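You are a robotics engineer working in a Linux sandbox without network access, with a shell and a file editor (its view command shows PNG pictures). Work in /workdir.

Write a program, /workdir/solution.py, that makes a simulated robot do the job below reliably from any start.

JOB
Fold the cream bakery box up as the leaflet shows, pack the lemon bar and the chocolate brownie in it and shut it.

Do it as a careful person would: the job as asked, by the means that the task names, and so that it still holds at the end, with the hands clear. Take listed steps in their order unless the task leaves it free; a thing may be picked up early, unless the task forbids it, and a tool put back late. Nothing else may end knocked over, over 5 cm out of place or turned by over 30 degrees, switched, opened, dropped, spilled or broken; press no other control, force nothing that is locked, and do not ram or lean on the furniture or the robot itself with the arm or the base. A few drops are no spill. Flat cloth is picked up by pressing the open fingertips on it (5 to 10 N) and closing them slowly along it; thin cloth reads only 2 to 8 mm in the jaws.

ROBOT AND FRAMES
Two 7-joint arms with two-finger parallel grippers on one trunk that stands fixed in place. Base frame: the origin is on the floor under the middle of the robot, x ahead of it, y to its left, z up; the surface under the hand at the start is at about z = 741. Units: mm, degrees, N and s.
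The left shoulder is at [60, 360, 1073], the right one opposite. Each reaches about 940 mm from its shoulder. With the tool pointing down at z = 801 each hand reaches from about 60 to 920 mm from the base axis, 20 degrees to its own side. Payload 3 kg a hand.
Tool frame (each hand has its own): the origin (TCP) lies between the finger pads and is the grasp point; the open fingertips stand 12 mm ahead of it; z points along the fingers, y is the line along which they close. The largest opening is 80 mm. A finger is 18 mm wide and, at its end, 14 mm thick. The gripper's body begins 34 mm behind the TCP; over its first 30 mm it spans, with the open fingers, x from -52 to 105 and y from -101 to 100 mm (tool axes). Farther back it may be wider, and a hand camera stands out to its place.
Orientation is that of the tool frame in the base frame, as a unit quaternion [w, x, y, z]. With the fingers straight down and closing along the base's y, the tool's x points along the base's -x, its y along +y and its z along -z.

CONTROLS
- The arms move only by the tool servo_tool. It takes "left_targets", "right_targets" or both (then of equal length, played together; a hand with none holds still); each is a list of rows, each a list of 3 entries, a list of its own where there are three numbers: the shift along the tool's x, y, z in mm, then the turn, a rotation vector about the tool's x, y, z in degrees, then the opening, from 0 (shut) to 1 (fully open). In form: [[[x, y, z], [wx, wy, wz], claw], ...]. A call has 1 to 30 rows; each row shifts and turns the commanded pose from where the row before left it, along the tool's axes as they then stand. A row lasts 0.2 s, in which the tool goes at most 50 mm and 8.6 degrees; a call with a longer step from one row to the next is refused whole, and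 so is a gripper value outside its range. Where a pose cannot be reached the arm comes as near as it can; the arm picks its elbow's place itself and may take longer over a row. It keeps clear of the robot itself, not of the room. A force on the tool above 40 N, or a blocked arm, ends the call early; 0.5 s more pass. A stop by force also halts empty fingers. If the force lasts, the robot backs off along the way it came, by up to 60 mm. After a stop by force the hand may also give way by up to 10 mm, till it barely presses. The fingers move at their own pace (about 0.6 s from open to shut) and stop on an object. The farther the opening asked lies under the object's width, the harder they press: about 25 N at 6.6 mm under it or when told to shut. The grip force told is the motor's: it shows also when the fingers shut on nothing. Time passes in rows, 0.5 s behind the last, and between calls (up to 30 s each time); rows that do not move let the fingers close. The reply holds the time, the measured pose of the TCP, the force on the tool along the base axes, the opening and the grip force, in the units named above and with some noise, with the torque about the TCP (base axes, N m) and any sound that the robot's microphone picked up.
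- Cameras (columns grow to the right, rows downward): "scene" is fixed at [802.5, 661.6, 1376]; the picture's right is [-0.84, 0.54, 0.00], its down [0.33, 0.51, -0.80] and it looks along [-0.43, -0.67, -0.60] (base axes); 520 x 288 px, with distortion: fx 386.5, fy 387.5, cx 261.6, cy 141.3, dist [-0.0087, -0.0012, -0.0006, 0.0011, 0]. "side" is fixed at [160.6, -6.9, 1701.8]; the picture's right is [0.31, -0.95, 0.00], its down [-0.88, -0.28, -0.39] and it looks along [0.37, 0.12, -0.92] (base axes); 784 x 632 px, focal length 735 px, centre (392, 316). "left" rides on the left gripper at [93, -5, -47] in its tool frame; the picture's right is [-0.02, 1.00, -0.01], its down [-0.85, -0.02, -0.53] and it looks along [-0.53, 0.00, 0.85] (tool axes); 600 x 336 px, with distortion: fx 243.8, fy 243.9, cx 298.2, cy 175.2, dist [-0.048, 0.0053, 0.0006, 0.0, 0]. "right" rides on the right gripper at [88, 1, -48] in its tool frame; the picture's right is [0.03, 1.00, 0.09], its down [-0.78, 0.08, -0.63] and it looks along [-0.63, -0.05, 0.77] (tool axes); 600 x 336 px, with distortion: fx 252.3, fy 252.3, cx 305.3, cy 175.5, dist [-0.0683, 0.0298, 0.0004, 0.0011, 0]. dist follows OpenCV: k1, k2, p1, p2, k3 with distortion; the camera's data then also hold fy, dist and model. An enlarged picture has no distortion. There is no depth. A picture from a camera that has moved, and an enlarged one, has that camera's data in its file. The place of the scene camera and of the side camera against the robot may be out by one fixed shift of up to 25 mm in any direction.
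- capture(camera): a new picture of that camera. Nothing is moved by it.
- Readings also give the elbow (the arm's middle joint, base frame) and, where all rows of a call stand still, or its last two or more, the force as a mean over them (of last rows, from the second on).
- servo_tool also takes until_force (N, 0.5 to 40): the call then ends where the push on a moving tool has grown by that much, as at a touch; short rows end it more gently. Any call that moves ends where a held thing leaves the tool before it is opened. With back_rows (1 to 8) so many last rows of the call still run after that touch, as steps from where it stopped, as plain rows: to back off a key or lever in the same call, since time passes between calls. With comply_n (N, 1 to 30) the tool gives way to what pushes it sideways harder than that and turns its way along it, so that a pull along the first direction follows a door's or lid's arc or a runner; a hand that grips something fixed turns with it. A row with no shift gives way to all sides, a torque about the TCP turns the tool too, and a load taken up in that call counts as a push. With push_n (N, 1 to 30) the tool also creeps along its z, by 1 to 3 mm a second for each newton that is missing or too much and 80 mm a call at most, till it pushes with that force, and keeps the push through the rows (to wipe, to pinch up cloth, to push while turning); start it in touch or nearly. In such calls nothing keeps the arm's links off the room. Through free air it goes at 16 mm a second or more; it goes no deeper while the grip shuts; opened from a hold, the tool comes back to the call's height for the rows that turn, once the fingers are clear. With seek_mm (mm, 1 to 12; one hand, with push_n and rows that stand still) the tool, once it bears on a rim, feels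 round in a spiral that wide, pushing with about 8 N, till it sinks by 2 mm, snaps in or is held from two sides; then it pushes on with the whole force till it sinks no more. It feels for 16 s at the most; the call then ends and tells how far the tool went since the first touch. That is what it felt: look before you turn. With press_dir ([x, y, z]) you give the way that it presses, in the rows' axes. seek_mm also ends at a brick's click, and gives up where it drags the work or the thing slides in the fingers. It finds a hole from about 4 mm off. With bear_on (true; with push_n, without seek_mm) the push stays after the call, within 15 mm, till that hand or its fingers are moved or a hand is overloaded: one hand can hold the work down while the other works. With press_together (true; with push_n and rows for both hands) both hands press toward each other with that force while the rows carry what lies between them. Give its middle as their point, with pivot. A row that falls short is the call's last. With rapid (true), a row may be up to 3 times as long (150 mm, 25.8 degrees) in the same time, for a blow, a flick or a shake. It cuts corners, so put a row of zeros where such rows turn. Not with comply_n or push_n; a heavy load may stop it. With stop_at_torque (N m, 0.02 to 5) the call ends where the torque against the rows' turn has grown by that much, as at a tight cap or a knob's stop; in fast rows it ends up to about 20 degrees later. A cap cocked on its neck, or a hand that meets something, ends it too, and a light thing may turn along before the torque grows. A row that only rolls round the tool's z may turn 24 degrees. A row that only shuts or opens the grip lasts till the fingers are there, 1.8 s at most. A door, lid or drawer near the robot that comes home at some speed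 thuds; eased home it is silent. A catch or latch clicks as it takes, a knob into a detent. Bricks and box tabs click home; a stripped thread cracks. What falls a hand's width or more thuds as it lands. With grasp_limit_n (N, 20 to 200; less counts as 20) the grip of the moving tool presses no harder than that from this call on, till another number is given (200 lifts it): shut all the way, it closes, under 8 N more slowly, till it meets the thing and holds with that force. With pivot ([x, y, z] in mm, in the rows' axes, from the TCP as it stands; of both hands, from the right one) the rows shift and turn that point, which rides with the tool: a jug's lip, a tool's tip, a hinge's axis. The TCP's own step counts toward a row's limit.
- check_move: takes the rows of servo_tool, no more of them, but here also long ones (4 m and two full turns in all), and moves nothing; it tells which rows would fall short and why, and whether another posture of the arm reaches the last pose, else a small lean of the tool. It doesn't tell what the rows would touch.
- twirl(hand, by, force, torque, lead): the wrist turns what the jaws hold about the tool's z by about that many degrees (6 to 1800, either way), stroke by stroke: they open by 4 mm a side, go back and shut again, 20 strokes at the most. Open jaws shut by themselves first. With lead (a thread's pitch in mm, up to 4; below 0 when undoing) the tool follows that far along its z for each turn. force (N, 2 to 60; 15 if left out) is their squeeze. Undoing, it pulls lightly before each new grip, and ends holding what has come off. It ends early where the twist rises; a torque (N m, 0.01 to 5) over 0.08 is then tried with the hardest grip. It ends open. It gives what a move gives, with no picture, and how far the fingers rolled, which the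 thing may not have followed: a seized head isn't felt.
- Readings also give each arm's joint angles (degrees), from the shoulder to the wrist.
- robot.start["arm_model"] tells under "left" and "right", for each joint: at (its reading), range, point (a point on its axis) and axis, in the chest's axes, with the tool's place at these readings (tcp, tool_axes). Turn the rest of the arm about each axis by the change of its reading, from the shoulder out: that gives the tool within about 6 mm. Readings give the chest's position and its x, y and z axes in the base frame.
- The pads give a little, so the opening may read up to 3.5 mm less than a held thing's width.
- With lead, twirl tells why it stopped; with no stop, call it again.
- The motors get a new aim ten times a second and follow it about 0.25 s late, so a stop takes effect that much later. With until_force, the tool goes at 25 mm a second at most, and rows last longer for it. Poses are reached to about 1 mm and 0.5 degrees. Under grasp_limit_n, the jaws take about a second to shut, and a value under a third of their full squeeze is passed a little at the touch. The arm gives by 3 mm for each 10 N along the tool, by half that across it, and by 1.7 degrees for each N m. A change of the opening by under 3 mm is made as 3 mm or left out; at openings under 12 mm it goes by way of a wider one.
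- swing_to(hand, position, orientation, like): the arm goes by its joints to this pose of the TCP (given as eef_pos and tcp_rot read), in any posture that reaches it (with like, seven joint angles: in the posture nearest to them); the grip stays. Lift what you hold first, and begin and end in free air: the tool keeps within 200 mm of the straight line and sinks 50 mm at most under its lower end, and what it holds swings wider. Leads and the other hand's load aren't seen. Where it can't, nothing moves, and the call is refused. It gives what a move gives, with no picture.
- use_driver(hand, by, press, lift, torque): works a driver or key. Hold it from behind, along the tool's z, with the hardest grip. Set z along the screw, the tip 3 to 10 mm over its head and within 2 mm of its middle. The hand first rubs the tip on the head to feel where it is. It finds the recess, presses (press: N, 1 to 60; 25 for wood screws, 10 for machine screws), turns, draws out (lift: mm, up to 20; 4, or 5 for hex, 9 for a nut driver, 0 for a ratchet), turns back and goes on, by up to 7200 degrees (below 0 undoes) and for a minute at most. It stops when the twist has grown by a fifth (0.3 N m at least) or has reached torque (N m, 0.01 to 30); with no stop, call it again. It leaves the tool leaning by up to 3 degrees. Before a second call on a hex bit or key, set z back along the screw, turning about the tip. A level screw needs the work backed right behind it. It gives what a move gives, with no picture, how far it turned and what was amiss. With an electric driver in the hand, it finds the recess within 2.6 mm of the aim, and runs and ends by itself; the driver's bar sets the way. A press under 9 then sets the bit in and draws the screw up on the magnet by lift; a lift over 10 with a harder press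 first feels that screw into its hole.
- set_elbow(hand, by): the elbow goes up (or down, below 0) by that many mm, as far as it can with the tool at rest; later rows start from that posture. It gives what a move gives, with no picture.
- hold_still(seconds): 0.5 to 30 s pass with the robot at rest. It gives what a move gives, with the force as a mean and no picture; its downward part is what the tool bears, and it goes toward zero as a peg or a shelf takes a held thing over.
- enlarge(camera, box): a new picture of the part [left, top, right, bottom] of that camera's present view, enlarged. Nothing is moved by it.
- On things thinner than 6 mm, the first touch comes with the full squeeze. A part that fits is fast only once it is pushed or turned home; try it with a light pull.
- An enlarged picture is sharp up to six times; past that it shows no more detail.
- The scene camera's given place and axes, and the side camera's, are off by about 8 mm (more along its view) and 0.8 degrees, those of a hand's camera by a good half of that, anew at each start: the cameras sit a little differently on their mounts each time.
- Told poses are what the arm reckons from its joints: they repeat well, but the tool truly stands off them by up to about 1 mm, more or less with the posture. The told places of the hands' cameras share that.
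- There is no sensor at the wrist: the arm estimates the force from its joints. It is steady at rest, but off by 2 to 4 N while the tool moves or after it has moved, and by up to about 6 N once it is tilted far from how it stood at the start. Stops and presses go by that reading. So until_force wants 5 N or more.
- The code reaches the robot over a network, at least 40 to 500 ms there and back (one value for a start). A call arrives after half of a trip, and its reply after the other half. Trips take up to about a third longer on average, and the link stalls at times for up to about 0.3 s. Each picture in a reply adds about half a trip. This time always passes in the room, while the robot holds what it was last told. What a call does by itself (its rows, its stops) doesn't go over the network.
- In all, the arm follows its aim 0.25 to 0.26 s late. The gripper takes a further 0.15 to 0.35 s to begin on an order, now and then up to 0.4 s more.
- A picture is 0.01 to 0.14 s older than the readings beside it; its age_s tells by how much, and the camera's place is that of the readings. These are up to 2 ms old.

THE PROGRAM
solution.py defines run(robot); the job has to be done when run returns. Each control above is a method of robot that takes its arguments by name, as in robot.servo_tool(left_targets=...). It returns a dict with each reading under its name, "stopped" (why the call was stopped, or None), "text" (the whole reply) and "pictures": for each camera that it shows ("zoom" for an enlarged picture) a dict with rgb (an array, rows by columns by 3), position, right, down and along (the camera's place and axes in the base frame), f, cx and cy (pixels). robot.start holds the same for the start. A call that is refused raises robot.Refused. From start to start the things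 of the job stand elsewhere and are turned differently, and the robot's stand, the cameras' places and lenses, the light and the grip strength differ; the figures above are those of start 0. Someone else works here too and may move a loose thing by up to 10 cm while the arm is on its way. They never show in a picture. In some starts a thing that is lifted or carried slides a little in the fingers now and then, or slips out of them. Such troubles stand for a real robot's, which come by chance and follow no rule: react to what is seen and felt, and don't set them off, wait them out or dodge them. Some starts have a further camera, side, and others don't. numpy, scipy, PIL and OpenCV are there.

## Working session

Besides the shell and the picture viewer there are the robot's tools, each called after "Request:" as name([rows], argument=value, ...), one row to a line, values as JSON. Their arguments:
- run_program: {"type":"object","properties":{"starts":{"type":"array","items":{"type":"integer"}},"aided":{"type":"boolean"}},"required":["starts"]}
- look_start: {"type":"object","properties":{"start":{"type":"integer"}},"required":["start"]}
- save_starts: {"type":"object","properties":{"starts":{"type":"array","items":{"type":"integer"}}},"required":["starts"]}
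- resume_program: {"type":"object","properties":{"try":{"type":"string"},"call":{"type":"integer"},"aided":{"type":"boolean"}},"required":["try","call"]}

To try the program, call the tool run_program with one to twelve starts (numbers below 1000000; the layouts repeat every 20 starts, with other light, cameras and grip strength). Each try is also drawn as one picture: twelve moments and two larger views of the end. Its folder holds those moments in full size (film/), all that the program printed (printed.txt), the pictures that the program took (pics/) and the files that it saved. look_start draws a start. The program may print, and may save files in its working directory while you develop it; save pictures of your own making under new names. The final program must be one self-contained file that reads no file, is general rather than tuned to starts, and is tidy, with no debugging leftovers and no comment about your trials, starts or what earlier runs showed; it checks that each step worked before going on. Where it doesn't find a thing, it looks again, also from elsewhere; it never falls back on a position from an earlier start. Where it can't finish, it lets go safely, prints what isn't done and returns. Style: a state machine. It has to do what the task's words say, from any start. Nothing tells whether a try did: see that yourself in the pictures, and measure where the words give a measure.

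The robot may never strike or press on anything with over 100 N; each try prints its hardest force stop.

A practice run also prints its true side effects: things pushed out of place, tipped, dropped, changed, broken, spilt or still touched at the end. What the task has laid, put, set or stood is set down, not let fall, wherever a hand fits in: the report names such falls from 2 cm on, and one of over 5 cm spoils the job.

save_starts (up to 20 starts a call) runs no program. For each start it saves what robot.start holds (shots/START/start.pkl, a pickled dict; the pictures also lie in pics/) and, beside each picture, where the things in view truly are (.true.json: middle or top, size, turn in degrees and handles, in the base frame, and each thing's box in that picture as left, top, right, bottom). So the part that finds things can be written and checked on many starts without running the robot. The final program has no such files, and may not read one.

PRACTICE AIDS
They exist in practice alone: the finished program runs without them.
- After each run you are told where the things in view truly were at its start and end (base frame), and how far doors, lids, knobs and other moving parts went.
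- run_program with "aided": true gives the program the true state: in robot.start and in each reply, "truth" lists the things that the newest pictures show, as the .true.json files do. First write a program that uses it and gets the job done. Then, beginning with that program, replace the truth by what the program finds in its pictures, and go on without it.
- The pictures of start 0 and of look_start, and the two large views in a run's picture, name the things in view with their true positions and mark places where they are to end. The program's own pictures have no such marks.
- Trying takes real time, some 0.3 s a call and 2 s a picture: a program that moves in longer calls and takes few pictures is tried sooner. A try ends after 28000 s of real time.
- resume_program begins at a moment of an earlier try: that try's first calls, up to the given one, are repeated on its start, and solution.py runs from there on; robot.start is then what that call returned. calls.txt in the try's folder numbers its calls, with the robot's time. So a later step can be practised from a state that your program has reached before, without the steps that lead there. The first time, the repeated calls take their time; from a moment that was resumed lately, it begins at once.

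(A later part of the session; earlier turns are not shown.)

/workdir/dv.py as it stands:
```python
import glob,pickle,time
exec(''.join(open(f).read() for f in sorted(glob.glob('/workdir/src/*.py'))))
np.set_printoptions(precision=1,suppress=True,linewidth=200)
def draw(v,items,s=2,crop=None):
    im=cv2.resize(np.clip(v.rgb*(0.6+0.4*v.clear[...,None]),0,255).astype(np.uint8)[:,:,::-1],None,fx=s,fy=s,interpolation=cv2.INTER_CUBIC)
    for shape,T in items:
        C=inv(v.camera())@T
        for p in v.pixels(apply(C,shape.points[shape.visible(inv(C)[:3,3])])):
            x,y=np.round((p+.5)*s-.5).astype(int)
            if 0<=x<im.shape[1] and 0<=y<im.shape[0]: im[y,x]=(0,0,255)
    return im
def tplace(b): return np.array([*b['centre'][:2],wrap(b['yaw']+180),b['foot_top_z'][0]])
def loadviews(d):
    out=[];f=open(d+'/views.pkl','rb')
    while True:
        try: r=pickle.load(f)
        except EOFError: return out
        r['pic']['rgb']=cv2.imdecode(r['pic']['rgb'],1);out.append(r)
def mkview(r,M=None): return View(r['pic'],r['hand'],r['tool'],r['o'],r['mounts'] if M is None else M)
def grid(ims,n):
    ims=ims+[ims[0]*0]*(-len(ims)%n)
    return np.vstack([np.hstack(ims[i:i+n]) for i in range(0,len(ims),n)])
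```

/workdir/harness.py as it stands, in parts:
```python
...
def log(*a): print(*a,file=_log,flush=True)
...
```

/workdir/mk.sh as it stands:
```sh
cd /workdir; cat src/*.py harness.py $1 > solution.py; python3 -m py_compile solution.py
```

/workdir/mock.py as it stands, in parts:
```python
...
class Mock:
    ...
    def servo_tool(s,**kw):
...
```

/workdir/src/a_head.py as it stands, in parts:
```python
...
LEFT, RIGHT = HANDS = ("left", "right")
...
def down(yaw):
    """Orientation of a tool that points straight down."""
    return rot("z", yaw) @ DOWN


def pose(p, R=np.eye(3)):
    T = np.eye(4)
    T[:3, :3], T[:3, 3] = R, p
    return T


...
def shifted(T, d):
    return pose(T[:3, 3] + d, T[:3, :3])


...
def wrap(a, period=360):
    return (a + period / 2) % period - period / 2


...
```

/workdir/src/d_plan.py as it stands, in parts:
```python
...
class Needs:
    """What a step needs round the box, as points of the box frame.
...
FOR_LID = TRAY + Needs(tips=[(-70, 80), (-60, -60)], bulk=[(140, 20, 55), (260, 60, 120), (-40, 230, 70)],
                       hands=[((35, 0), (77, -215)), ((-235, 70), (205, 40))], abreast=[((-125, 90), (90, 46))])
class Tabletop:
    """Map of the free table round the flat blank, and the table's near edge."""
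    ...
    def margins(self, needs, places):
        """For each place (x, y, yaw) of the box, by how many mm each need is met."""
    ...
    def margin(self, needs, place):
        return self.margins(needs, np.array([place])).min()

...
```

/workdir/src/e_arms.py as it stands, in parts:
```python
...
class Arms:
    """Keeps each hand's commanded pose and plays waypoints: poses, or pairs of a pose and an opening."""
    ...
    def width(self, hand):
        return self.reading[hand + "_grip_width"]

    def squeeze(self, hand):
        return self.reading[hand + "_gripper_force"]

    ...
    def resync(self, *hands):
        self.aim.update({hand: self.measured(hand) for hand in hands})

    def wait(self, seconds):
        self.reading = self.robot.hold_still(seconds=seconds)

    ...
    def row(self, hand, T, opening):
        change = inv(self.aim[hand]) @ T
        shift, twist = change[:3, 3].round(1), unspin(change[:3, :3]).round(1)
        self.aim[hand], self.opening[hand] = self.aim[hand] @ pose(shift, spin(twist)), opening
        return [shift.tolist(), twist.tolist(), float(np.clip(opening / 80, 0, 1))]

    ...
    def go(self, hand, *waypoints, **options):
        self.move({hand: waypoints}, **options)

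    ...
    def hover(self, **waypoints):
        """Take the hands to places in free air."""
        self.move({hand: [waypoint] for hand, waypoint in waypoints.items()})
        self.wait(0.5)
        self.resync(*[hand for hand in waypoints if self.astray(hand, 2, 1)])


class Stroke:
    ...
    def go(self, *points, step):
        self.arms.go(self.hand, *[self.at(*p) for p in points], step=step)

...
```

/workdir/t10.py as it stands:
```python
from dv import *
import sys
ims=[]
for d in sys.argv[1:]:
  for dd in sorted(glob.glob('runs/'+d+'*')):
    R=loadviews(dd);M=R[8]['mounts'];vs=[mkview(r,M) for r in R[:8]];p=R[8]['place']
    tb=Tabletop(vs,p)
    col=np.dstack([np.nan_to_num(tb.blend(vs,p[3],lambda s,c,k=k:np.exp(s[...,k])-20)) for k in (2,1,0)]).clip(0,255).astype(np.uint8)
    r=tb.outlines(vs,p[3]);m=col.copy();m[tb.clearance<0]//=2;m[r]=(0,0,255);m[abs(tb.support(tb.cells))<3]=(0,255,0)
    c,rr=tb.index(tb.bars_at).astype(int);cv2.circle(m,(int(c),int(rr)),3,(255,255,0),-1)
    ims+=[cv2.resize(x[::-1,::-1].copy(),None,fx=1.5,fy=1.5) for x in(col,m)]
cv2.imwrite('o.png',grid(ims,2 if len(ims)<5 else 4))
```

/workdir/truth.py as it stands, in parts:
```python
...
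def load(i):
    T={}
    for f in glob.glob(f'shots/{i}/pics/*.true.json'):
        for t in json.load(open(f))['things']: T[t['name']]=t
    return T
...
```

Request:
run_program(starts=[60,61,66,62], aided=true)

```text
start 60: the program ran to its end; ended at 457 s after 263 calls; force stops 0; side effects: none; picture: runs/073_start60/film.png
truly, at the start (base frame, mm): cream bakery box middle [488.0, -64.0, 743.0], turned -169.0 degrees; lemon bar middle [514.0, 332.0, 763.0], turned 159.0 degrees; cream bakery box inside top [489.0, -66.0, 744.0], turned -169.0 degrees; chocolate brownie middle [499.0, 231.0, 763.0], turned 179.0 degrees; serving board middle [514.0, 272.0, 746.0], turned -8.0 degrees; cream bakery box back wall middle [507.0, -160.0, 743.0], turned to -0.0 degrees (shut 90.0, open 0.0); cream bakery box left side middle [590.0, -44.0, 743.0], turned to 0.0 degrees (shut 90.0, open 0.0); cream bakery box left back ear middle [608.0, -140.0, 743.0], turned to 0.0 degrees (shut 90.0, open 0.0); cream bakery box inner wall middle [460.0, 81.0, 743.0], turned to 0.0 degrees (shut 90.0, open 0.0); cream bakery box front wall middle [470.0, 33.0, 743.0], turned to -0.0 degrees (shut 90.0, open 0.0); cream bakery box right side middle [387.0, -83.0, 743.0], turned to 0.0 degrees (shut 90.0, open 0.0); cream bakery box right back ear middle [406.0, -179.0, 743.0], turned to 0.0 degrees (shut 90.0, open 0.0); cream bakery box lid middle [524.0, -252.0, 743.0], turned to 0.0 degrees (shut 90.0, open 0.0); cream bakery box left front ear middle [570.0, 54.0, 743.0], turned to -0.0 degrees (shut 90.0, open 0.0); cream bakery box left lid wing middle [616.0, -237.0, 743.0], turned to 0.0 degrees (shut 90.0, open 0.0); cream bakery box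 wall top middle [465.0, 57.0, 743.0], turned to -0.0 degrees (shut 90.0, open 0.0)
truly, at the end (base frame, mm): cream bakery box middle [488.0, -64.0, 743.0], turned -169.0 degrees; lemon bar middle [514.0, 333.0, 763.0], turned 159.0 degrees; cream bakery box inside top [489.0, -66.0, 744.0], turned -169.0 degrees; chocolate brownie middle [499.0, 232.0, 763.0], turned 179.0 degrees; serving board middle [514.0, 272.0, 746.0], turned -8.0 degrees; cream bakery box inner wall middle [460.0, 81.0, 743.0], turned to 0.0 degrees (shut 90.0, open 0.0); cream bakery box wall top middle [465.0, 57.0, 743.0], turned to -0.0 degrees (shut 90.0, open 0.0); cream bakery box left front ear middle [570.0, 54.0, 743.0], turned to -0.0 degrees (shut 90.0, open 0.0); cream bakery box front wall middle [470.0, 33.0, 743.0], turned to -0.0 degrees (shut 90.0, open 0.0); cream bakery box right front ear middle [368.0, 15.0, 743.0], turned to -0.0 degrees (shut 90.0, open 0.0); cream bakery box left side middle [590.0, -44.0, 743.0], turned to 0.0 degrees (shut 90.0, open 0.0); cream bakery box back wall middle [507.0, -160.0, 743.0], turned to -0.0 degrees (shut 90.0, open 0.0); cream bakery box left back ear middle [608.0, -140.0, 743.0], turned to 0.0 degrees (shut 90.0, open 0.0); cream bakery box right side middle [387.0, -83.0, 743.0], turned to 0.0 degrees (shut 90.0, open 0.0); cream bakery box right back ear middle [406.0, -179.0, 743.0], turned to 0.0 degrees (shut 90.0, open 0.0); cream bakery box lid middle [524.0, -252.0, 743.0], turned to 0.0 degrees (shut 90.0, open 0.0)
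truly, parts that move: cream bakery box back wall turns from 90 (shut) to 0 (open) degrees: -0 at the start, -0 to -0 on the way, -0 at the end; cream bakery box left side turns from 90 (shut) to 0 (open) degrees: 0 at the start, 0 to 0 on the way, 0 at the end; cream bakery box left back ear turns from 90 (shut) to 0 (open) degrees: 0 at the start, 0 to 0 on the way, 0 at the end; cream bakery box inner wall turns from 90 (shut) to 0 (open) degrees: 0 at the start, 0 to 0 on the way, 0 at the end; cream bakery box front wall turns from 90 (shut) to 0 (open) degrees: -0 at the start, -0 to -0 on the way, -0 at the end; cream bakery box right side turns from 90 (shut) to 0 (open) degrees: 0 at the start, 0 to 0 on the way, 0 at the end; cream bakery box right back ear turns from 90 (shut) to 0 (open) degrees: 0 at the start, 0 to 0 on the way, 0 at the end; cream bakery box lid turns from 90 (shut) to 0 (open) degrees: 0 at the start, 0 to 0 on the way, 0 at the end

start 61: the program ran to its end; ended at 402 s after 265 calls; force stops 0; side effects: none; picture: runs/073_start61/film.png
truly, at the start (base frame, mm): cream bakery box middle [601.0, -16.0, 749.0], turned 162.0 degrees; lemon bar middle [518.0, 229.0, 771.0], turned -4.0 degrees; cream bakery box inside top [600.0, -18.0, 750.0], turned 162.0 degrees; chocolate brownie middle [414.0, 250.0, 771.0], turned -78.0 degrees; serving board middle [471.0, 261.0, 752.0], turned -97.0 degrees; cream bakery box lid middle [542.0, -198.0, 749.0], turned to 0.0 degrees (shut 90.0, open 0.0); cream bakery box back wall middle [571.0, -110.0, 749.0], turned to -0.0 degrees (shut 90.0, open 0.0); cream bakery box right lid wing middle [452.0, -172.0, 749.0], turned to 0.0 degrees (shut 90.0, open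 0.0); cream bakery box right back ear middle [473.0, -77.0, 749.0], turned to 0.0 degrees (shut 90.0, open 0.0); cream bakery box left lid wing middle [630.0, -229.0, 749.0], turned to 0.0 degrees (shut 90.0, open 0.0); cream bakery box lid flap middle [515.0, -282.0, 749.0], turned to 0.0 degrees (shut 90.0, open 0.0); cream bakery box left back ear middle [669.0, -141.0, 749.0], turned to 0.0 degrees (shut 90.0, open 0.0); cream bakery box right side middle [503.0, 16.0, 749.0], turned to 0.0 degrees (shut 90.0, open 0.0); cream bakery box left side middle [699.0, -48.0, 749.0], turned to 0.0 degrees (shut 90.0, open 0.0); cream bakery box right front ear middle [534.0, 111.0, 749.0], turned to -0.0 degrees (shut 90.0, open 0.0); cream bakery box front wall middle [631.0, 77.0, 749.0], turned to -0.0 degrees (shut 90.0, open 0.0)
truly, at the end (base frame, mm): cream bakery box middle [601.0, -16.0, 749.0], turned 162.0 degrees; lemon bar middle [517.0, 229.0, 771.0], turned -4.0 degrees; cream bakery box inside top [600.0, -18.0, 750.0], turned 162.0 degrees; chocolate brownie middle [415.0, 250.0, 771.0], turned -78.0 degrees; serving board middle [471.0, 261.0, 752.0], turned -97.0 degrees; cream bakery box right front ear middle [534.0, 111.0, 749.0], turned to -0.0 degrees (shut 90.0, open 0.0); cream bakery box right side middle [503.0, 16.0, 749.0], turned to 0.0 degrees (shut 90.0, open 0.0); cream bakery box inner wall middle [646.0, 124.0, 749.0], turned to 0.0 degrees (shut 90.0, open 0.0); cream bakery box wall top middle [639.0, 101.0, 749.0], turned to -0.0 degrees (shut 90.0, open 0.0); cream bakery box front wall middle [631.0, 77.0, 749.0], turned to -0.0 degrees (shut 90.0, open 0.0); cream bakery box lid middle [542.0, -198.0, 749.0], turned to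 0.0 degrees (shut 90.0, open 0.0); cream bakery box back wall middle [571.0, -110.0, 749.0], turned to -0.0 degrees (shut 90.0, open 0.0); cream bakery box right lid wing middle [452.0, -172.0, 749.0], turned to 0.0 degrees (shut 90.0, open 0.0); cream bakery box right back ear middle [473.0, -77.0, 749.0], turned to 0.0 degrees (shut 90.0, open 0.0); cream bakery box left lid wing middle [630.0, -229.0, 749.0], turned to 0.0 degrees (shut 90.0, open 0.0); cream bakery box lid flap middle [515.0, -282.0, 749.0], turned to 0.0 degrees (shut 90.0, open 0.0)
truly, parts that move: cream bakery box lid turns from 90 (shut) to 0 (open) degrees: 0 at the start, 0 to 0 on the way, 0 at the end; cream bakery box back wall turns from 90 (shut) to 0 (open) degrees: -0 at the start, -0 to -0 on the way, -0 at the end; cream bakery box right lid wing turns from 90 (shut) to 0 (open) degrees: 0 at the start, 0 to 0 on the way, 0 at the end; cream bakery box right back ear turns from 90 (shut) to 0 (open) degrees: 0 at the start, 0 to 0 on the way, 0 at the end; cream bakery box left lid wing turns from 90 (shut) to 0 (open) degrees: 0 at the start, 0 to 0 on the way, 0 at the end; cream bakery box lid flap turns from 90 (shut) to 0 (open) degrees: 0 at the start, 0 to 0 on the way, 0 at the end; cream bakery box left back ear turns from 90 (shut) to 0 (open) degrees: 0 at the start, 0 to 0 on the way, 0 at the end; cream bakery box right side turns from 90 (shut) to 0 (open) degrees: 0 at the start, 0 to 0 on the way, 0 at the end

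start 66: the program crashed; ended at 187 s after 95 calls; force stops 1, the hardest at 46 N; side effects: brownie bar broken; brownie bar is still touched; picture: runs/073_start66/film.png
truly, at the start (base frame, mm): cream bakery box middle [566.0, -186.0, 744.0], turned 170.0 degrees; lemon bar middle [479.0, 112.0, 764.0], turned 97.0 degrees; cream bakery box inside top [565.0, -188.0, 745.0], turned 170.0 degrees; chocolate brownie middle [563.0, 147.0, 764.0], turned -168.0 degrees; cream bakery box right back ear middle [447.0, -264.0, 744.0], turned to 0.0 degrees (shut 90.0, open 0.0); cream bakery box back wall middle [548.0, -283.0, 744.0], turned to -0.0 degrees (shut 90.0, open 0.0); cream bakery box right side middle [464.0, -168.0, 744.0], turned to 0.0 degrees (shut 90.0, open 0.0); cream bakery box right lid wing middle [440.0, -361.0, 744.0], turned to 0.0 degrees (shut 90.0, open 0.0); cream bakery box lid middle [532.0, -374.0, 744.0], turned to 0.0 degrees (shut 90.0, open 0.0); cream bakery box left back ear middle [650.0, -300.0, 744.0], turned to 0.0 degrees (shut 90.0, open 0.0); cream bakery box right front ear middle [482.0, -69.0, 744.0], turned to -0.0 degrees (shut 90.0, open 0.0); cream bakery box left side middle [667.0, -204.0, 744.0], turned to 0.0 degrees (shut 90.0, open 0.0); serving board middle [530.0, 121.0, 747.0], turned 114.0 degrees; cream bakery box front wall middle [583.0, -89.0, 744.0], turned to -0.0 degrees (shut 90.0, open 0.0); cream bakery box wall top middle [587.0, -65.0, 744.0], turned to -0.0 degrees (shut 90.0, open 0.0); cream bakery box left lid wing middle [624.0, -393.0, 744.0], turned to 0.0 degrees (shut 90.0, open 0.0)
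truly, at the end (base frame, mm): cream bakery box middle [566.0, -186.0, 744.0], turned 170.0 degrees; lemon bar middle [490.0, 118.0, 764.0], turned 97.0 degrees; cream bakery box inside top [565.0, -188.0, 745.0], turned 170.0 degrees; chocolate brownie middle [566.0, 144.0, 759.0], turned -169.0 degrees; serving board middle [508.0, 116.0, 747.0], turned 114.0 degrees; cream bakery box right front ear middle [482.0, -69.0, 744.0], turned to -0.0 degrees (shut 90.0, open 0.0); cream bakery box inner wall middle [591.0, -41.0, 744.0], turned to 0.0 degrees (shut 90.0, open 0.0); cream bakery box wall top middle [587.0, -65.0, 744.0], turned to -0.0 degrees (shut 90.0, open 0.0); cream bakery box front wall middle [583.0, -89.0, 744.0], turned to -0.0 degrees (shut 90.0, open 0.0); cream bakery box right side middle [464.0, -168.0, 744.0], turned to 0.0 degrees (shut 90.0, open 0.0); cream bakery box left front ear middle [684.0, -105.0, 744.0], turned to -0.0 degrees (shut 90.0, open 0.0); cream bakery box right back ear middle [447.0, -264.0, 744.0], turned to 0.0 degrees (shut 90.0, open 0.0); cream bakery box back wall middle [548.0, -283.0, 744.0], turned to -0.0 degrees (shut 90.0, open 0.0); cream bakery box right lid wing middle [440.0, -361.0, 744.0], turned to 0.0 degrees (shut 90.0, open 0.0); cream bakery box lid middle [532.0, -374.0, 744.0], turned to 0.0 degrees (shut 90.0, open 0.0); cream bakery box left back ear middle [650.0, -300.0, 744.0], turned to 0.0 degrees (shut 90.0, open 0.0)
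truly, parts that move: cream bakery box right back ear turns from 90 (shut) to 0 (open) degrees: 0 at the start, 0 to 0 on the way, 0 at the end; cream bakery box back wall turns from 90 (shut) to 0 (open) degrees: -0 at the start, -0 to -0 on the way, -0 at the end; cream bakery box right side turns from 90 (shut) to 0 (open) degrees: 0 at the start, 0 to 0 on the way, 0 at the end; cream bakery box right lid wing turns from 90 (shut) to 0 (open) degrees: 0 at the start, 0 to 0 on the way, 0 at the end; cream bakery box lid turns from 90 (shut) to 0 (open) degrees: 0 at the start, 0 to 0 on the way, 0 at the end; cream bakery box left back ear turns from 90 (shut) to 0 (open) degrees: 0 at the start, 0 to 0 on the way, 0 at the end; cream bakery box right front ear turns from 90 (shut) to 0 (open) degrees: -0 at the start, -0 to -0 on the way, -0 at the end; cream bakery box left side turns from 90 (shut) to 0 (open) degrees: 0 at the start, 0 to 0 on the way, 0 at the end
Traceback (most recent call last):
  File "solution.py", line 1471, in run
    log('   ',*[close(4.2) for _ in range(16)])
                ~~~~~^^^^^
  File "solution.py", line 1464, in close
    a.go(LEFT,shifted(T,[0,0,1]),opening=wide,grasp_limit_n=20);a.wait(0.5);a.go(LEFT,T,opening=W-s);e=(W-a.width(LEFT),a.squeeze(LEFT));a.wait(1);w,f=F(2)
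    ~~~~^^^^^^^^^^^^^^^^^^^^^^^^^^^^^^^^^^^^^^^^^^^^^^^^^^^^^^^
  File "solution.py", line 706, in go
    self.move({hand: waypoints}, **options)
    ~~~~~~~~~^^^^^^^^^^^^^^^^^^^^^^^^^^^^^^
  File "solution.py", line 699, in move
    raise Bump("a hand met something")
<run_path>.Bump: a hand met something

start 62: the program ran to its end; ended at 392 s after 263 calls; force stops 0; side effects: none; picture: runs/073_start62/film.png
truly, at the start (base frame, mm): cream bakery box middle [545.0, 0.0, 743.0], turned -157.0 degrees; lemon bar middle [559.0, 285.0, 764.0], turned 97.0 degrees; cream bakery box inside top [545.0, -1.0, 744.0], turned -157.0 degrees; chocolate brownie middle [647.0, 271.0, 764.0], turned 80.0 degrees; cream bakery box right side middle [450.0, -40.0, 743.0], turned to 0.0 degrees (shut 90.0, open 0.0); cream bakery box right back ear middle [488.0, -130.0, 743.0], turned to 0.0 degrees (shut 90.0, open 0.0); cream bakery box back wall middle [583.0, -90.0, 743.0], turned to -0.0 degrees (shut 90.0, open 0.0); cream bakery box right front ear middle [411.0, 53.0, 743.0], turned to -0.0 degrees (shut 90.0, open 0.0); cream bakery box front wall middle [507.0, 91.0, 743.0], turned to -0.0 degrees (shut 90.0, open 0.0); cream bakery box wall top middle [497.0, 114.0, 743.0], turned to -0.0 degrees (shut 90.0, open 0.0); serving board middle [595.0, 283.0, 746.0], turned -96.0 degrees; cream bakery box inner wall middle [487.0, 136.0, 743.0], turned to 0.0 degrees (shut 90.0, open 0.0); cream bakery box right lid wing middle [534.0, -215.0, 743.0], turned to 0.0 degrees (shut 90.0, open 0.0); cream bakery box left side middle [640.0, 40.0, 743.0], turned to 0.0 degrees (shut 90.0, open 0.0); cream bakery box lid middle [619.0, -176.0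, 743.0], turned to 0.0 degrees (shut 90.0, open 0.0); cream bakery box left back ear middle [677.0, -50.0, 743.0], turned to 0.0 degrees (shut 90.0, open 0.0)
truly, at the end (base frame, mm): cream bakery box middle [545.0, 0.0, 743.0], turned -157.0 degrees; lemon bar middle [559.0, 286.0, 764.0], turned 97.0 degrees; cream bakery box inside top [545.0, -1.0, 744.0], turned -157.0 degrees; chocolate brownie middle [647.0, 271.0, 764.0], turned 80.0 degrees; serving board middle [595.0, 283.0, 746.0], turned -96.0 degrees; cream bakery box left front ear middle [601.0, 133.0, 743.0], turned to -0.0 degrees (shut 90.0, open 0.0); cream bakery box inner wall middle [487.0, 136.0, 743.0], turned to 0.0 degrees (shut 90.0, open 0.0); cream bakery box wall top middle [497.0, 114.0, 743.0], turned to -0.0 degrees (shut 90.0, open 0.0); cream bakery box front wall middle [507.0, 91.0, 743.0], turned to -0.0 degrees (shut 90.0, open 0.0); cream bakery box left side middle [640.0, 40.0, 743.0], turned to 0.0 degrees (shut 90.0, open 0.0); cream bakery box right side middle [450.0, -40.0, 743.0], turned to 0.0 degrees (shut 90.0, open 0.0); cream bakery box right back ear middle [488.0, -130.0, 743.0], turned to 0.0 degrees (shut 90.0, open 0.0); cream bakery box back wall middle [583.0, -90.0, 743.0], turned to -0.0 degrees (shut 90.0, open 0.0); cream bakery box right front ear middle [411.0, 53.0, 743.0], turned to -0.0 degrees (shut 90.0, open 0.0); cream bakery box left back ear middle [677.0, -50.0, 743.0], turned to 0.0 degrees (shut 90.0, open 0.0); cream bakery box right lid wing middle [534.0, -215.0, 743.0], turned to 0.0 degrees (shut 90.0, open 0.0)
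truly, parts that move: cream bakery box right side turns from 90 (shut) to 0 (open) degrees: 0 at the start, 0 to 0 on the way, 0 at the end; cream bakery box right back ear turns from 90 (shut) to 0 (open) degrees: 0 at the start, 0 to 0 on the way, 0 at the end; cream bakery box back wall turns from 90 (shut) to 0 (open) degrees: -0 at the start, -0 to -0 on the way, -0 at the end; cream bakery box right front ear turns from 90 (shut) to 0 (open) degrees: -0 at the start, -0 to -0 on the way, -0 at the end; cream bakery box front wall turns from 90 (shut) to 0 (open) degrees: -0 at the start, -0 to -0 on the way, -0 at the end; cream bakery box wall top turns from 90 (shut) to 0 (open) degrees: -0 at the start, -0 to -0 on the way, -0 at the end; cream bakery box inner wall turns from 90 (shut) to 0 (open) degrees: 0 at the start, 0 to 0 on the way, 0 at the end; cream bakery box right lid wing turns from 90 (shut) to 0 (open) degrees: 0 at the start, 0 to 0 on the way, 0 at the end
```

```bash
cd /workdir && for d in runs/073*; do echo $d; cat $d/log.txt; done
```

```text
runs/073_start60
lem 46.1 1@4>2.4@1.2 lift 9,1 t0 | 2@9>4.1@2.5 lift 12,12 t0 | 1@16>5.5@3.6 lift 12,11 t0
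    -0@2>5.5@3.9 2@6>3.8@1.2 1@0>3.8@1.6 1@8>3.8@1.1 1@0>4.1@1.1 2@6>4.1@1.2 2@6>3.8@1.1 1@0>3.8@1.0 1@0>3.8@1.1 3@4>3.8@1.2 2@7>4.1@1.4 1@7>3.8@1.5 1@0>3.8@1.3 10@10>3.8@1.1 3@2>3.8@1.4 1@4>3.8@1.4
cho 46.1 0@4>3.0@1.8 lift 12,12 t0 | -6@0>4.1@2.5 lift 12,11 t0 | -0@11>5.5@3.4 lift 11,12 t0
    0@2>5.8@3.6 -0@1>5.5@3.8 -0@1>4.1@0.8 1@0>3.8@1.4 2@6>4.1@1.2 1@0>3.8@1.4 1@0>5.2@1.9 2@3>3.8@1.4 1@6>3.8@1.4 1@0>3.8@0.8 2@4>4.5@1.6 0@0>4.1@1.6 1@0>3.8@1.4 2@7>3.8@1.9 1@6>3.8@1.4 1@0>3.8@1.4
runs/073_start61
lem 45.1 2@1>1.8@1.1 lift 7,2 t0 | 3@1>2.5@1.3 lift 11,11 t0 | 3@2>3.3@2.0 lift 11,11 t0
    3@2>3.3@2.3 3@2>3.3@1.8 3@2>3.3@1.9 3@2>3.3@2.4 3@3>3.3@2.0 3@3>3.3@2.2 3@2>3.3@2.4 3@3>3.3@2.4 3@2>3.3@2.2 3@3>3.3@1.9 3@2>3.3@2.3 3@3>3.3@2.2 3@2>3.3@2.1 3@2>3.3@1.9 3@2>3.3@2.2 3@2>3.3@2.5
cho 45.1 2@1>1.8@0.6 lift 7,7 t0 | 3@2>2.9@2.1 lift 12,12 t0 | 3@2>2.9@1.7 lift 12,12 t0
    3@2>3.3@1.9 3@2>3.3@2.2 3@2>3.3@2.5 3@2>3.3@2.0 3@2>3.3@2.5 3@2>3.3@2.4 3@3>3.3@2.5 3@2>3.3@2.2 3@3>3.3@2.0 3@2>3.3@2.4 3@2>3.3@2.5 3@2>3.3@2.0 3@2>3.1@2.1 3@2>3.3@2.0 3@2>3.3@2.3 3@2>3.3@2.4
runs/073_start62
lem 46.1 -8@0>2.5@1.8 lift 12,10 t0 | -9@0>2.5@2.1 lift 10,9 t0 | -9@0>3.6@2.4 lift 12,11 t0
    -11@0>3.6@2.2 -11@0>3.6@2.6 -7@0>3.9@3.0 -8@0>5.4@4.6 -11@0>3.9@2.7 -7@0>3.9@2.4 -11@0>4.1@2.7 -7@0>3.9@2.6 -7@0>3.9@2.5 -8@0>5.4@4.2 -7@0>3.9@2.7 -10@0>3.6@2.8 -11@0>3.9@2.5 -7@0>3.6@2.8 -8@0>5.2@4.2 -7@0>3.9@2.6
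cho 46.1 -10@0>3.0@1.8 lift 11,10 t0 | -15@0>3.0@2.0 lift 11,11 t0 | -7@0>3.6@2.9 lift 12,12 t0
    -11@0>3.6@2.5 -8@0>3.6@2.5 -11@0>5.0@4.2 -11@0>3.7@2.7 -7@0>3.9@3.2 -11@0>3.6@3.0 -7@0>3.6@2.5 -11@0>3.6@2.3 -7@0>3.9@3.2 -3@0>3.6@3.0 -7@0>3.6@2.9 -7@0>3.6@2.6 -11@0>3.6@2.9 -7@0>3.6@2.7 -7@0>3.6@2.6 -8@0>3.6@2.5
runs/073_start66
lem 45.6 0@4>0.3@2.8 lift 2,0 t0 | 1@4>1.2@3.5 lift 3,3 t1 | 2@5>2.2@4.6 lift 4,4 t1
```

```bash
cd /workdir && cat > x4.py <<'E'
def run(robot):
    a=Arms(robot);names=('lemon bar','chocolate brownie')
    def tr(): return {t['name']:t for t in a.reading['truth']}
    a.go(LEFT,pose([450,170,1080],down(-90)));S=tr()
    def F(n=3):
        r=[]
        for _ in range(n): a.wait(0.5);r.append((a.width(LEFT),a.squeeze(LEFT)))
        return np.mean(r,0)
    for name,lim in zip(names,(20,200)):
        b=S[name];W=b['size'][0]/2.083;T=pose([*b['centre'][:2],b['foot_top_z'][0]+5+12],down(wrap(b['yaw']+110,180)-110));wide=W+14
        a.hover(left=(shifted(T,[0,0,60]),wide));a.go(LEFT,T,step=6);o=[]
        for i in range(36):
            a.go(LEFT,shifted(T,[0,0,3]),opening=wide,grasp_limit_n=lim)
            rows=[a.row(LEFT,shifted(T,[0,0,3-0.3*k]),W-4.2) for k in range(1,11)]
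            a.reading=robot.servo_tool(left_targets=rows);st='!'*bool(a.reading['stopped'])
            if st: a.resync(LEFT)
            e=(W-a.width(LEFT),a.squeeze(LEFT));w,f=F(3);d=W-w-0.3-f/0.65
            o.append(f'{e[0]:.0f}@{e[1]:.0f}{st}>{W-w:.1f}@{f:.1f}'+'DENT'*int(d>1.2))
            if d>1.2: W-=d
        log(name[:3],lim,*o)
        a.go(LEFT,T,opening=wide);a.go(LEFT,shifted(T,[0,0,60]))
E
./mk.sh x4.py
```

```text
(no output)
```

Request:
run_program(starts=[60], aided=true)

```text
start 60: the program ran to its end; ended at 548 s after 371 calls; force stops 0; side effects: brownie bar broken; picture: runs/074_start60/film.png
truly, at the start (base frame, mm): cream bakery box middle [488.0, -64.0, 743.0], turned -169.0 degrees; lemon bar middle [514.0, 332.0, 763.0], turned 159.0 degrees; cream bakery box inside top [489.0, -66.0, 744.0], turned -169.0 degrees; chocolate brownie middle [499.0, 231.0, 763.0], turned 179.0 degrees; serving board middle [514.0, 272.0, 746.0], turned -8.0 degrees; cream bakery box back wall middle [507.0, -160.0, 743.0], turned to -0.0 degrees (shut 90.0, open 0.0); cream bakery box left side middle [590.0, -44.0, 743.0], turned to 0.0 degrees (shut 90.0, open 0.0); cream bakery box left back ear middle [608.0, -140.0, 743.0], turned to 0.0 degrees (shut 90.0, open 0.0); cream bakery box inner wall middle [460.0, 81.0, 743.0], turned to 0.0 degrees (shut 90.0, open 0.0); cream bakery box front wall middle [470.0, 33.0, 743.0], turned to -0.0 degrees (shut 90.0, open 0.0); cream bakery box right side middle [387.0, -83.0, 743.0], turned to 0.0 degrees (shut 90.0, open 0.0); cream bakery box right back ear middle [406.0, -179.0, 743.0], turned to 0.0 degrees (shut 90.0, open 0.0); cream bakery box lid middle [524.0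, -252.0, 743.0], turned to 0.0 degrees (shut 90.0, open 0.0); cream bakery box left front ear middle [570.0, 54.0, 743.0], turned to -0.0 degrees (shut 90.0, open 0.0); cream bakery box left lid wing middle [616.0, -237.0, 743.0], turned to 0.0 degrees (shut 90.0, open 0.0); cream bakery box wall top middle [465.0, 57.0, 743.0], turned to -0.0 degrees (shut 90.0, open 0.0)
truly, at the end (base frame, mm): cream bakery box middle [488.0, -64.0, 743.0], turned -169.0 degrees; lemon bar middle [514.0, 333.0, 763.0], turned 159.0 degrees; cream bakery box inside top [489.0, -66.0, 744.0], turned -169.0 degrees; chocolate brownie middle [500.0, 232.0, 763.0], turned 179.0 degrees; serving board middle [515.0, 272.0, 746.0], turned -8.0 degrees; cream bakery box inner wall middle [460.0, 81.0, 743.0], turned to 0.0 degrees (shut 90.0, open 0.0); cream bakery box wall top middle [465.0, 57.0, 743.0], turned to -0.0 degrees (shut 90.0, open 0.0); cream bakery box left front ear middle [570.0, 54.0, 743.0], turned to -0.0 degrees (shut 90.0, open 0.0); cream bakery box front wall middle [470.0, 33.0, 743.0], turned to -0.0 degrees (shut 90.0, open 0.0); cream bakery box right front ear middle [368.0, 15.0, 743.0], turned to -0.0 degrees (shut 90.0, open 0.0); cream bakery box left side middle [590.0, -44.0, 743.0], turned to 0.0 degrees (shut 90.0, open 0.0); cream bakery box back wall middle [507.0, -160.0, 743.0], turned to -0.0 degrees (shut 90.0, open 0.0); cream bakery box left back ear middle [608.0, -140.0, 743.0], turned to 0.0 degrees (shut 90.0, open 0.0); cream bakery box right side middle [387.0, -83.0, 743.0], turned to 0.0 degrees (shut 90.0, open 0.0); cream bakery box right back ear middle [406.0, -179.0, 743.0], turned to 0.0 degrees (shut 90.0, open 0.0); cream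 bakery box lid middle [524.0, -252.0, 743.0], turned to 0.0 degrees (shut 90.0, open 0.0)
truly, parts that move: cream bakery box back wall turns from 90 (shut) to 0 (open) degrees: -0 at the start, -0 to -0 on the way, -0 at the end; cream bakery box left side turns from 90 (shut) to 0 (open) degrees: 0 at the start, 0 to 0 on the way, 0 at the end; cream bakery box left back ear turns from 90 (shut) to 0 (open) degrees: 0 at the start, 0 to 0 on the way, 0 at the end; cream bakery box inner wall turns from 90 (shut) to 0 (open) degrees: 0 at the start, 0 to 0 on the way, 0 at the end; cream bakery box front wall turns from 90 (shut) to 0 (open) degrees: -0 at the start, -0 to -0 on the way, -0 at the end; cream bakery box right side turns from 90 (shut) to 0 (open) degrees: 0 at the start, 0 to 0 on the way, 0 at the end; cream bakery box right back ear turns from 90 (shut) to 0 (open) degrees: 0 at the start, 0 to 0 on the way, 0 at the end; cream bakery box lid turns from 90 (shut) to 0 (open) degrees: 0 at the start, 0 to 0 on the way, 0 at the end
```

```bash
cd /workdir && for d in runs/074*; do echo $d; cat $d/log.txt; done
```

```text
runs/074_start60
lem 20 9@10!>3.8@1.5 10@10!>3.7@1.9 4@1!>3.7@2.0 4@1>3.8@1.2DENT 9@11!>3.4@2.6 4@3!>4.4@3.5 4@2>3.9@1.7 9@11!>3.3@3.4 10@11!>3.3@3.2 10@11!>3.1@3.4 10@10!>4.0@1.9 10@10!>3.4@3.4 10@11!>3.4@3.6 10@10!>2.5@4.7 10@10!>3.4@2.8 10@11!>5.4@5.2 4@2>3.9@1.8 10@10!>3.3@3.0 10@10!>4.7@7.5 10@11!>4.0@2.2 4@3>3.9@1.7 7@2!>3.4@2.9 10@11!>3.5@2.8 10@11!>3.3@3.2 4@1!>3.9@3.5 10@10!>3.5@2.0 5@2!>5.0@2.8 4@1!>3.2@3.1 10@10!>3.4@2.4 4@4!>4.6@3.4 10@10!>3.2@3.3 4@3!>4.6@3.4 10@10!>3.3@3.3 10@10!>3.3@3.4 10@11!>3.3@3.3 10@10!>3.6@2.8
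cho 200 5@3!>5.2@3.1 4@0!>3.6@2.3 4@2>4.1@1.7DENT 5@4!>5.1@3.7 5@4!>5.4@3.2 5@0!>3.2@3.6 3@3!>4.0@3.0 4@0!>4.6@6.1 10@10!>3.3@3.3 10@11!>3.7@3.5 4@4!>4.0@3.5 4@1!>3.4@3.5 4@1!>3.6@4.7 10@10!>3.9@2.7 10@10!>3.4@3.0 4@2!>3.5@2.6 5@0!>3.6@2.7 10@11!>4.4@2.4 9@2!>3.6@2.5 10@11!>3.2@3.3 10@10!>3.3@3.2 4@0!>3.7@3.1 10@10!>3.4@3.0 10@11!>3.2@3.7 10@11!>4.2@8.0 4@1!>5.3@5.9 4@2!>4.2@3.2 5@0!>3.2@3.1 10@10!>4.9@6.9 4@4!>4.3@3.4 10@10!>3.5@3.4 4@2>4.0@1.4DENT 6@4!>5.6@4.3 5@25!>3.6@3.5 9@12!>3.3@3.1 5@3!>4.8@3.8
```

```bash
cd /workdir; ls runs/072_start60/pics | grep -E "^0?48[7-9]|^0?49[0-1]" | tr '\n' ' '; cat > ms.py <<'E'
from dv import *
import sys
def state(f):
    d=pickle.load(open(glob.glob('runs/'+f)[0],'rb'));tb=Tabletop.__new__(Tabletop);vars(tb).update(d['table']);return tb,d
if __name__=='__main__':
  for dd in sorted(glob.glob('runs/07[12]*')):
    for f in sorted(glob.glob(dd+'/state_*'),key=lambda s:int(s.split('_')[-2])):
        tb,d=state(f[5:])
        if d['state']=='lower the lid':
            p=d['job']['place'];print(dd[5:],p,tb.margins(Needs(bulk=FOR_LID.bulk),p[None]).T,tb.margin(FOR_LID,p).round());break
E
python3 ms.py; python3 t10.py 072_start60
```

```text
071_start48 [ 618.  -102.3  -39.4  742.2] [[135.5  52.8  73.4]] 20.0
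071_start55 [542.8 -94.2 -25.5 730.4] [[44.3 20.  75.8]] 20.0
072_start60 [590.4 -86.2 -29.9 740.7] [[ 25.9  17.6 115. ]] 18.0
072_start61 [567.2 -72.5 -27.  747.3] [[129.1  35.2 113.3]] 35.0
072_start62 [554.9 -17.8 -41.9 740.8] [[81.  25.6 59. ]] 26.0
072_start63 [ 550.1 -157.9  -49.9  737.2] [[63.5 14.5 35. ]] 14.0
072_start64 [660.1 -34.7 -59.  732.4] [[163.3 131.1 122.1]] 21.0
072_start66 [571.5 -95.7 -27.7 742. ] [[111.5  16.   35. ]] 16.0
072_start67 [524.6   9.  -58.3 738.2] [[101.8  20.8 119. ]] 21.0
```

View /workdir/o.png

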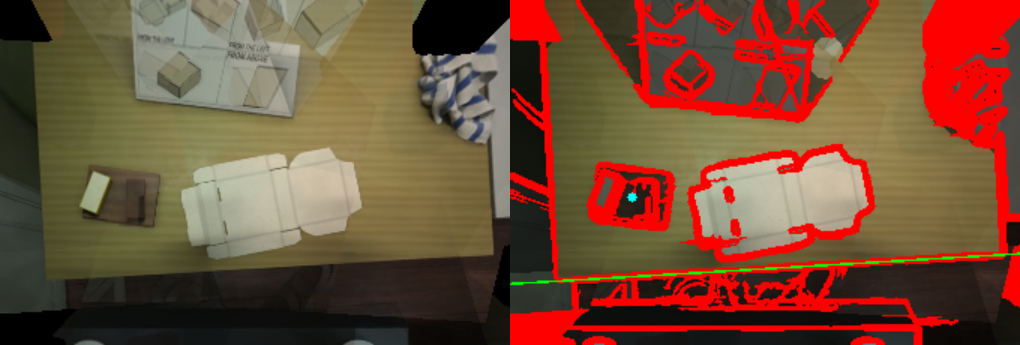

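```bash
cd /workdir && ls runs/072_start60/pics | wc -l; ls runs/072_start60/pics | tail -4; ls runs/072_start60/film; grep -E "^ *48[89]" runs/072_start60/calls.txt | cut -c1-400; grep "^489" runs/072_start60/log.txt | cut -c200-
```

```text
190
591_left.json
591_left.png
592_right.json
592_right.png
00_0s.png
01_41s.png
02_80s.png
03_120s.png
04_188s.png
05_268s.png
06_419s.png
07_578s.png
08_754s.png
09_885s.png
10_1035s.png
11_1166s.png
488 1023.0 s servo_tool
489 1027.0 s servo_tool
right hand): the force on the tool passed its limit at 40 N (the readings are from after th
```

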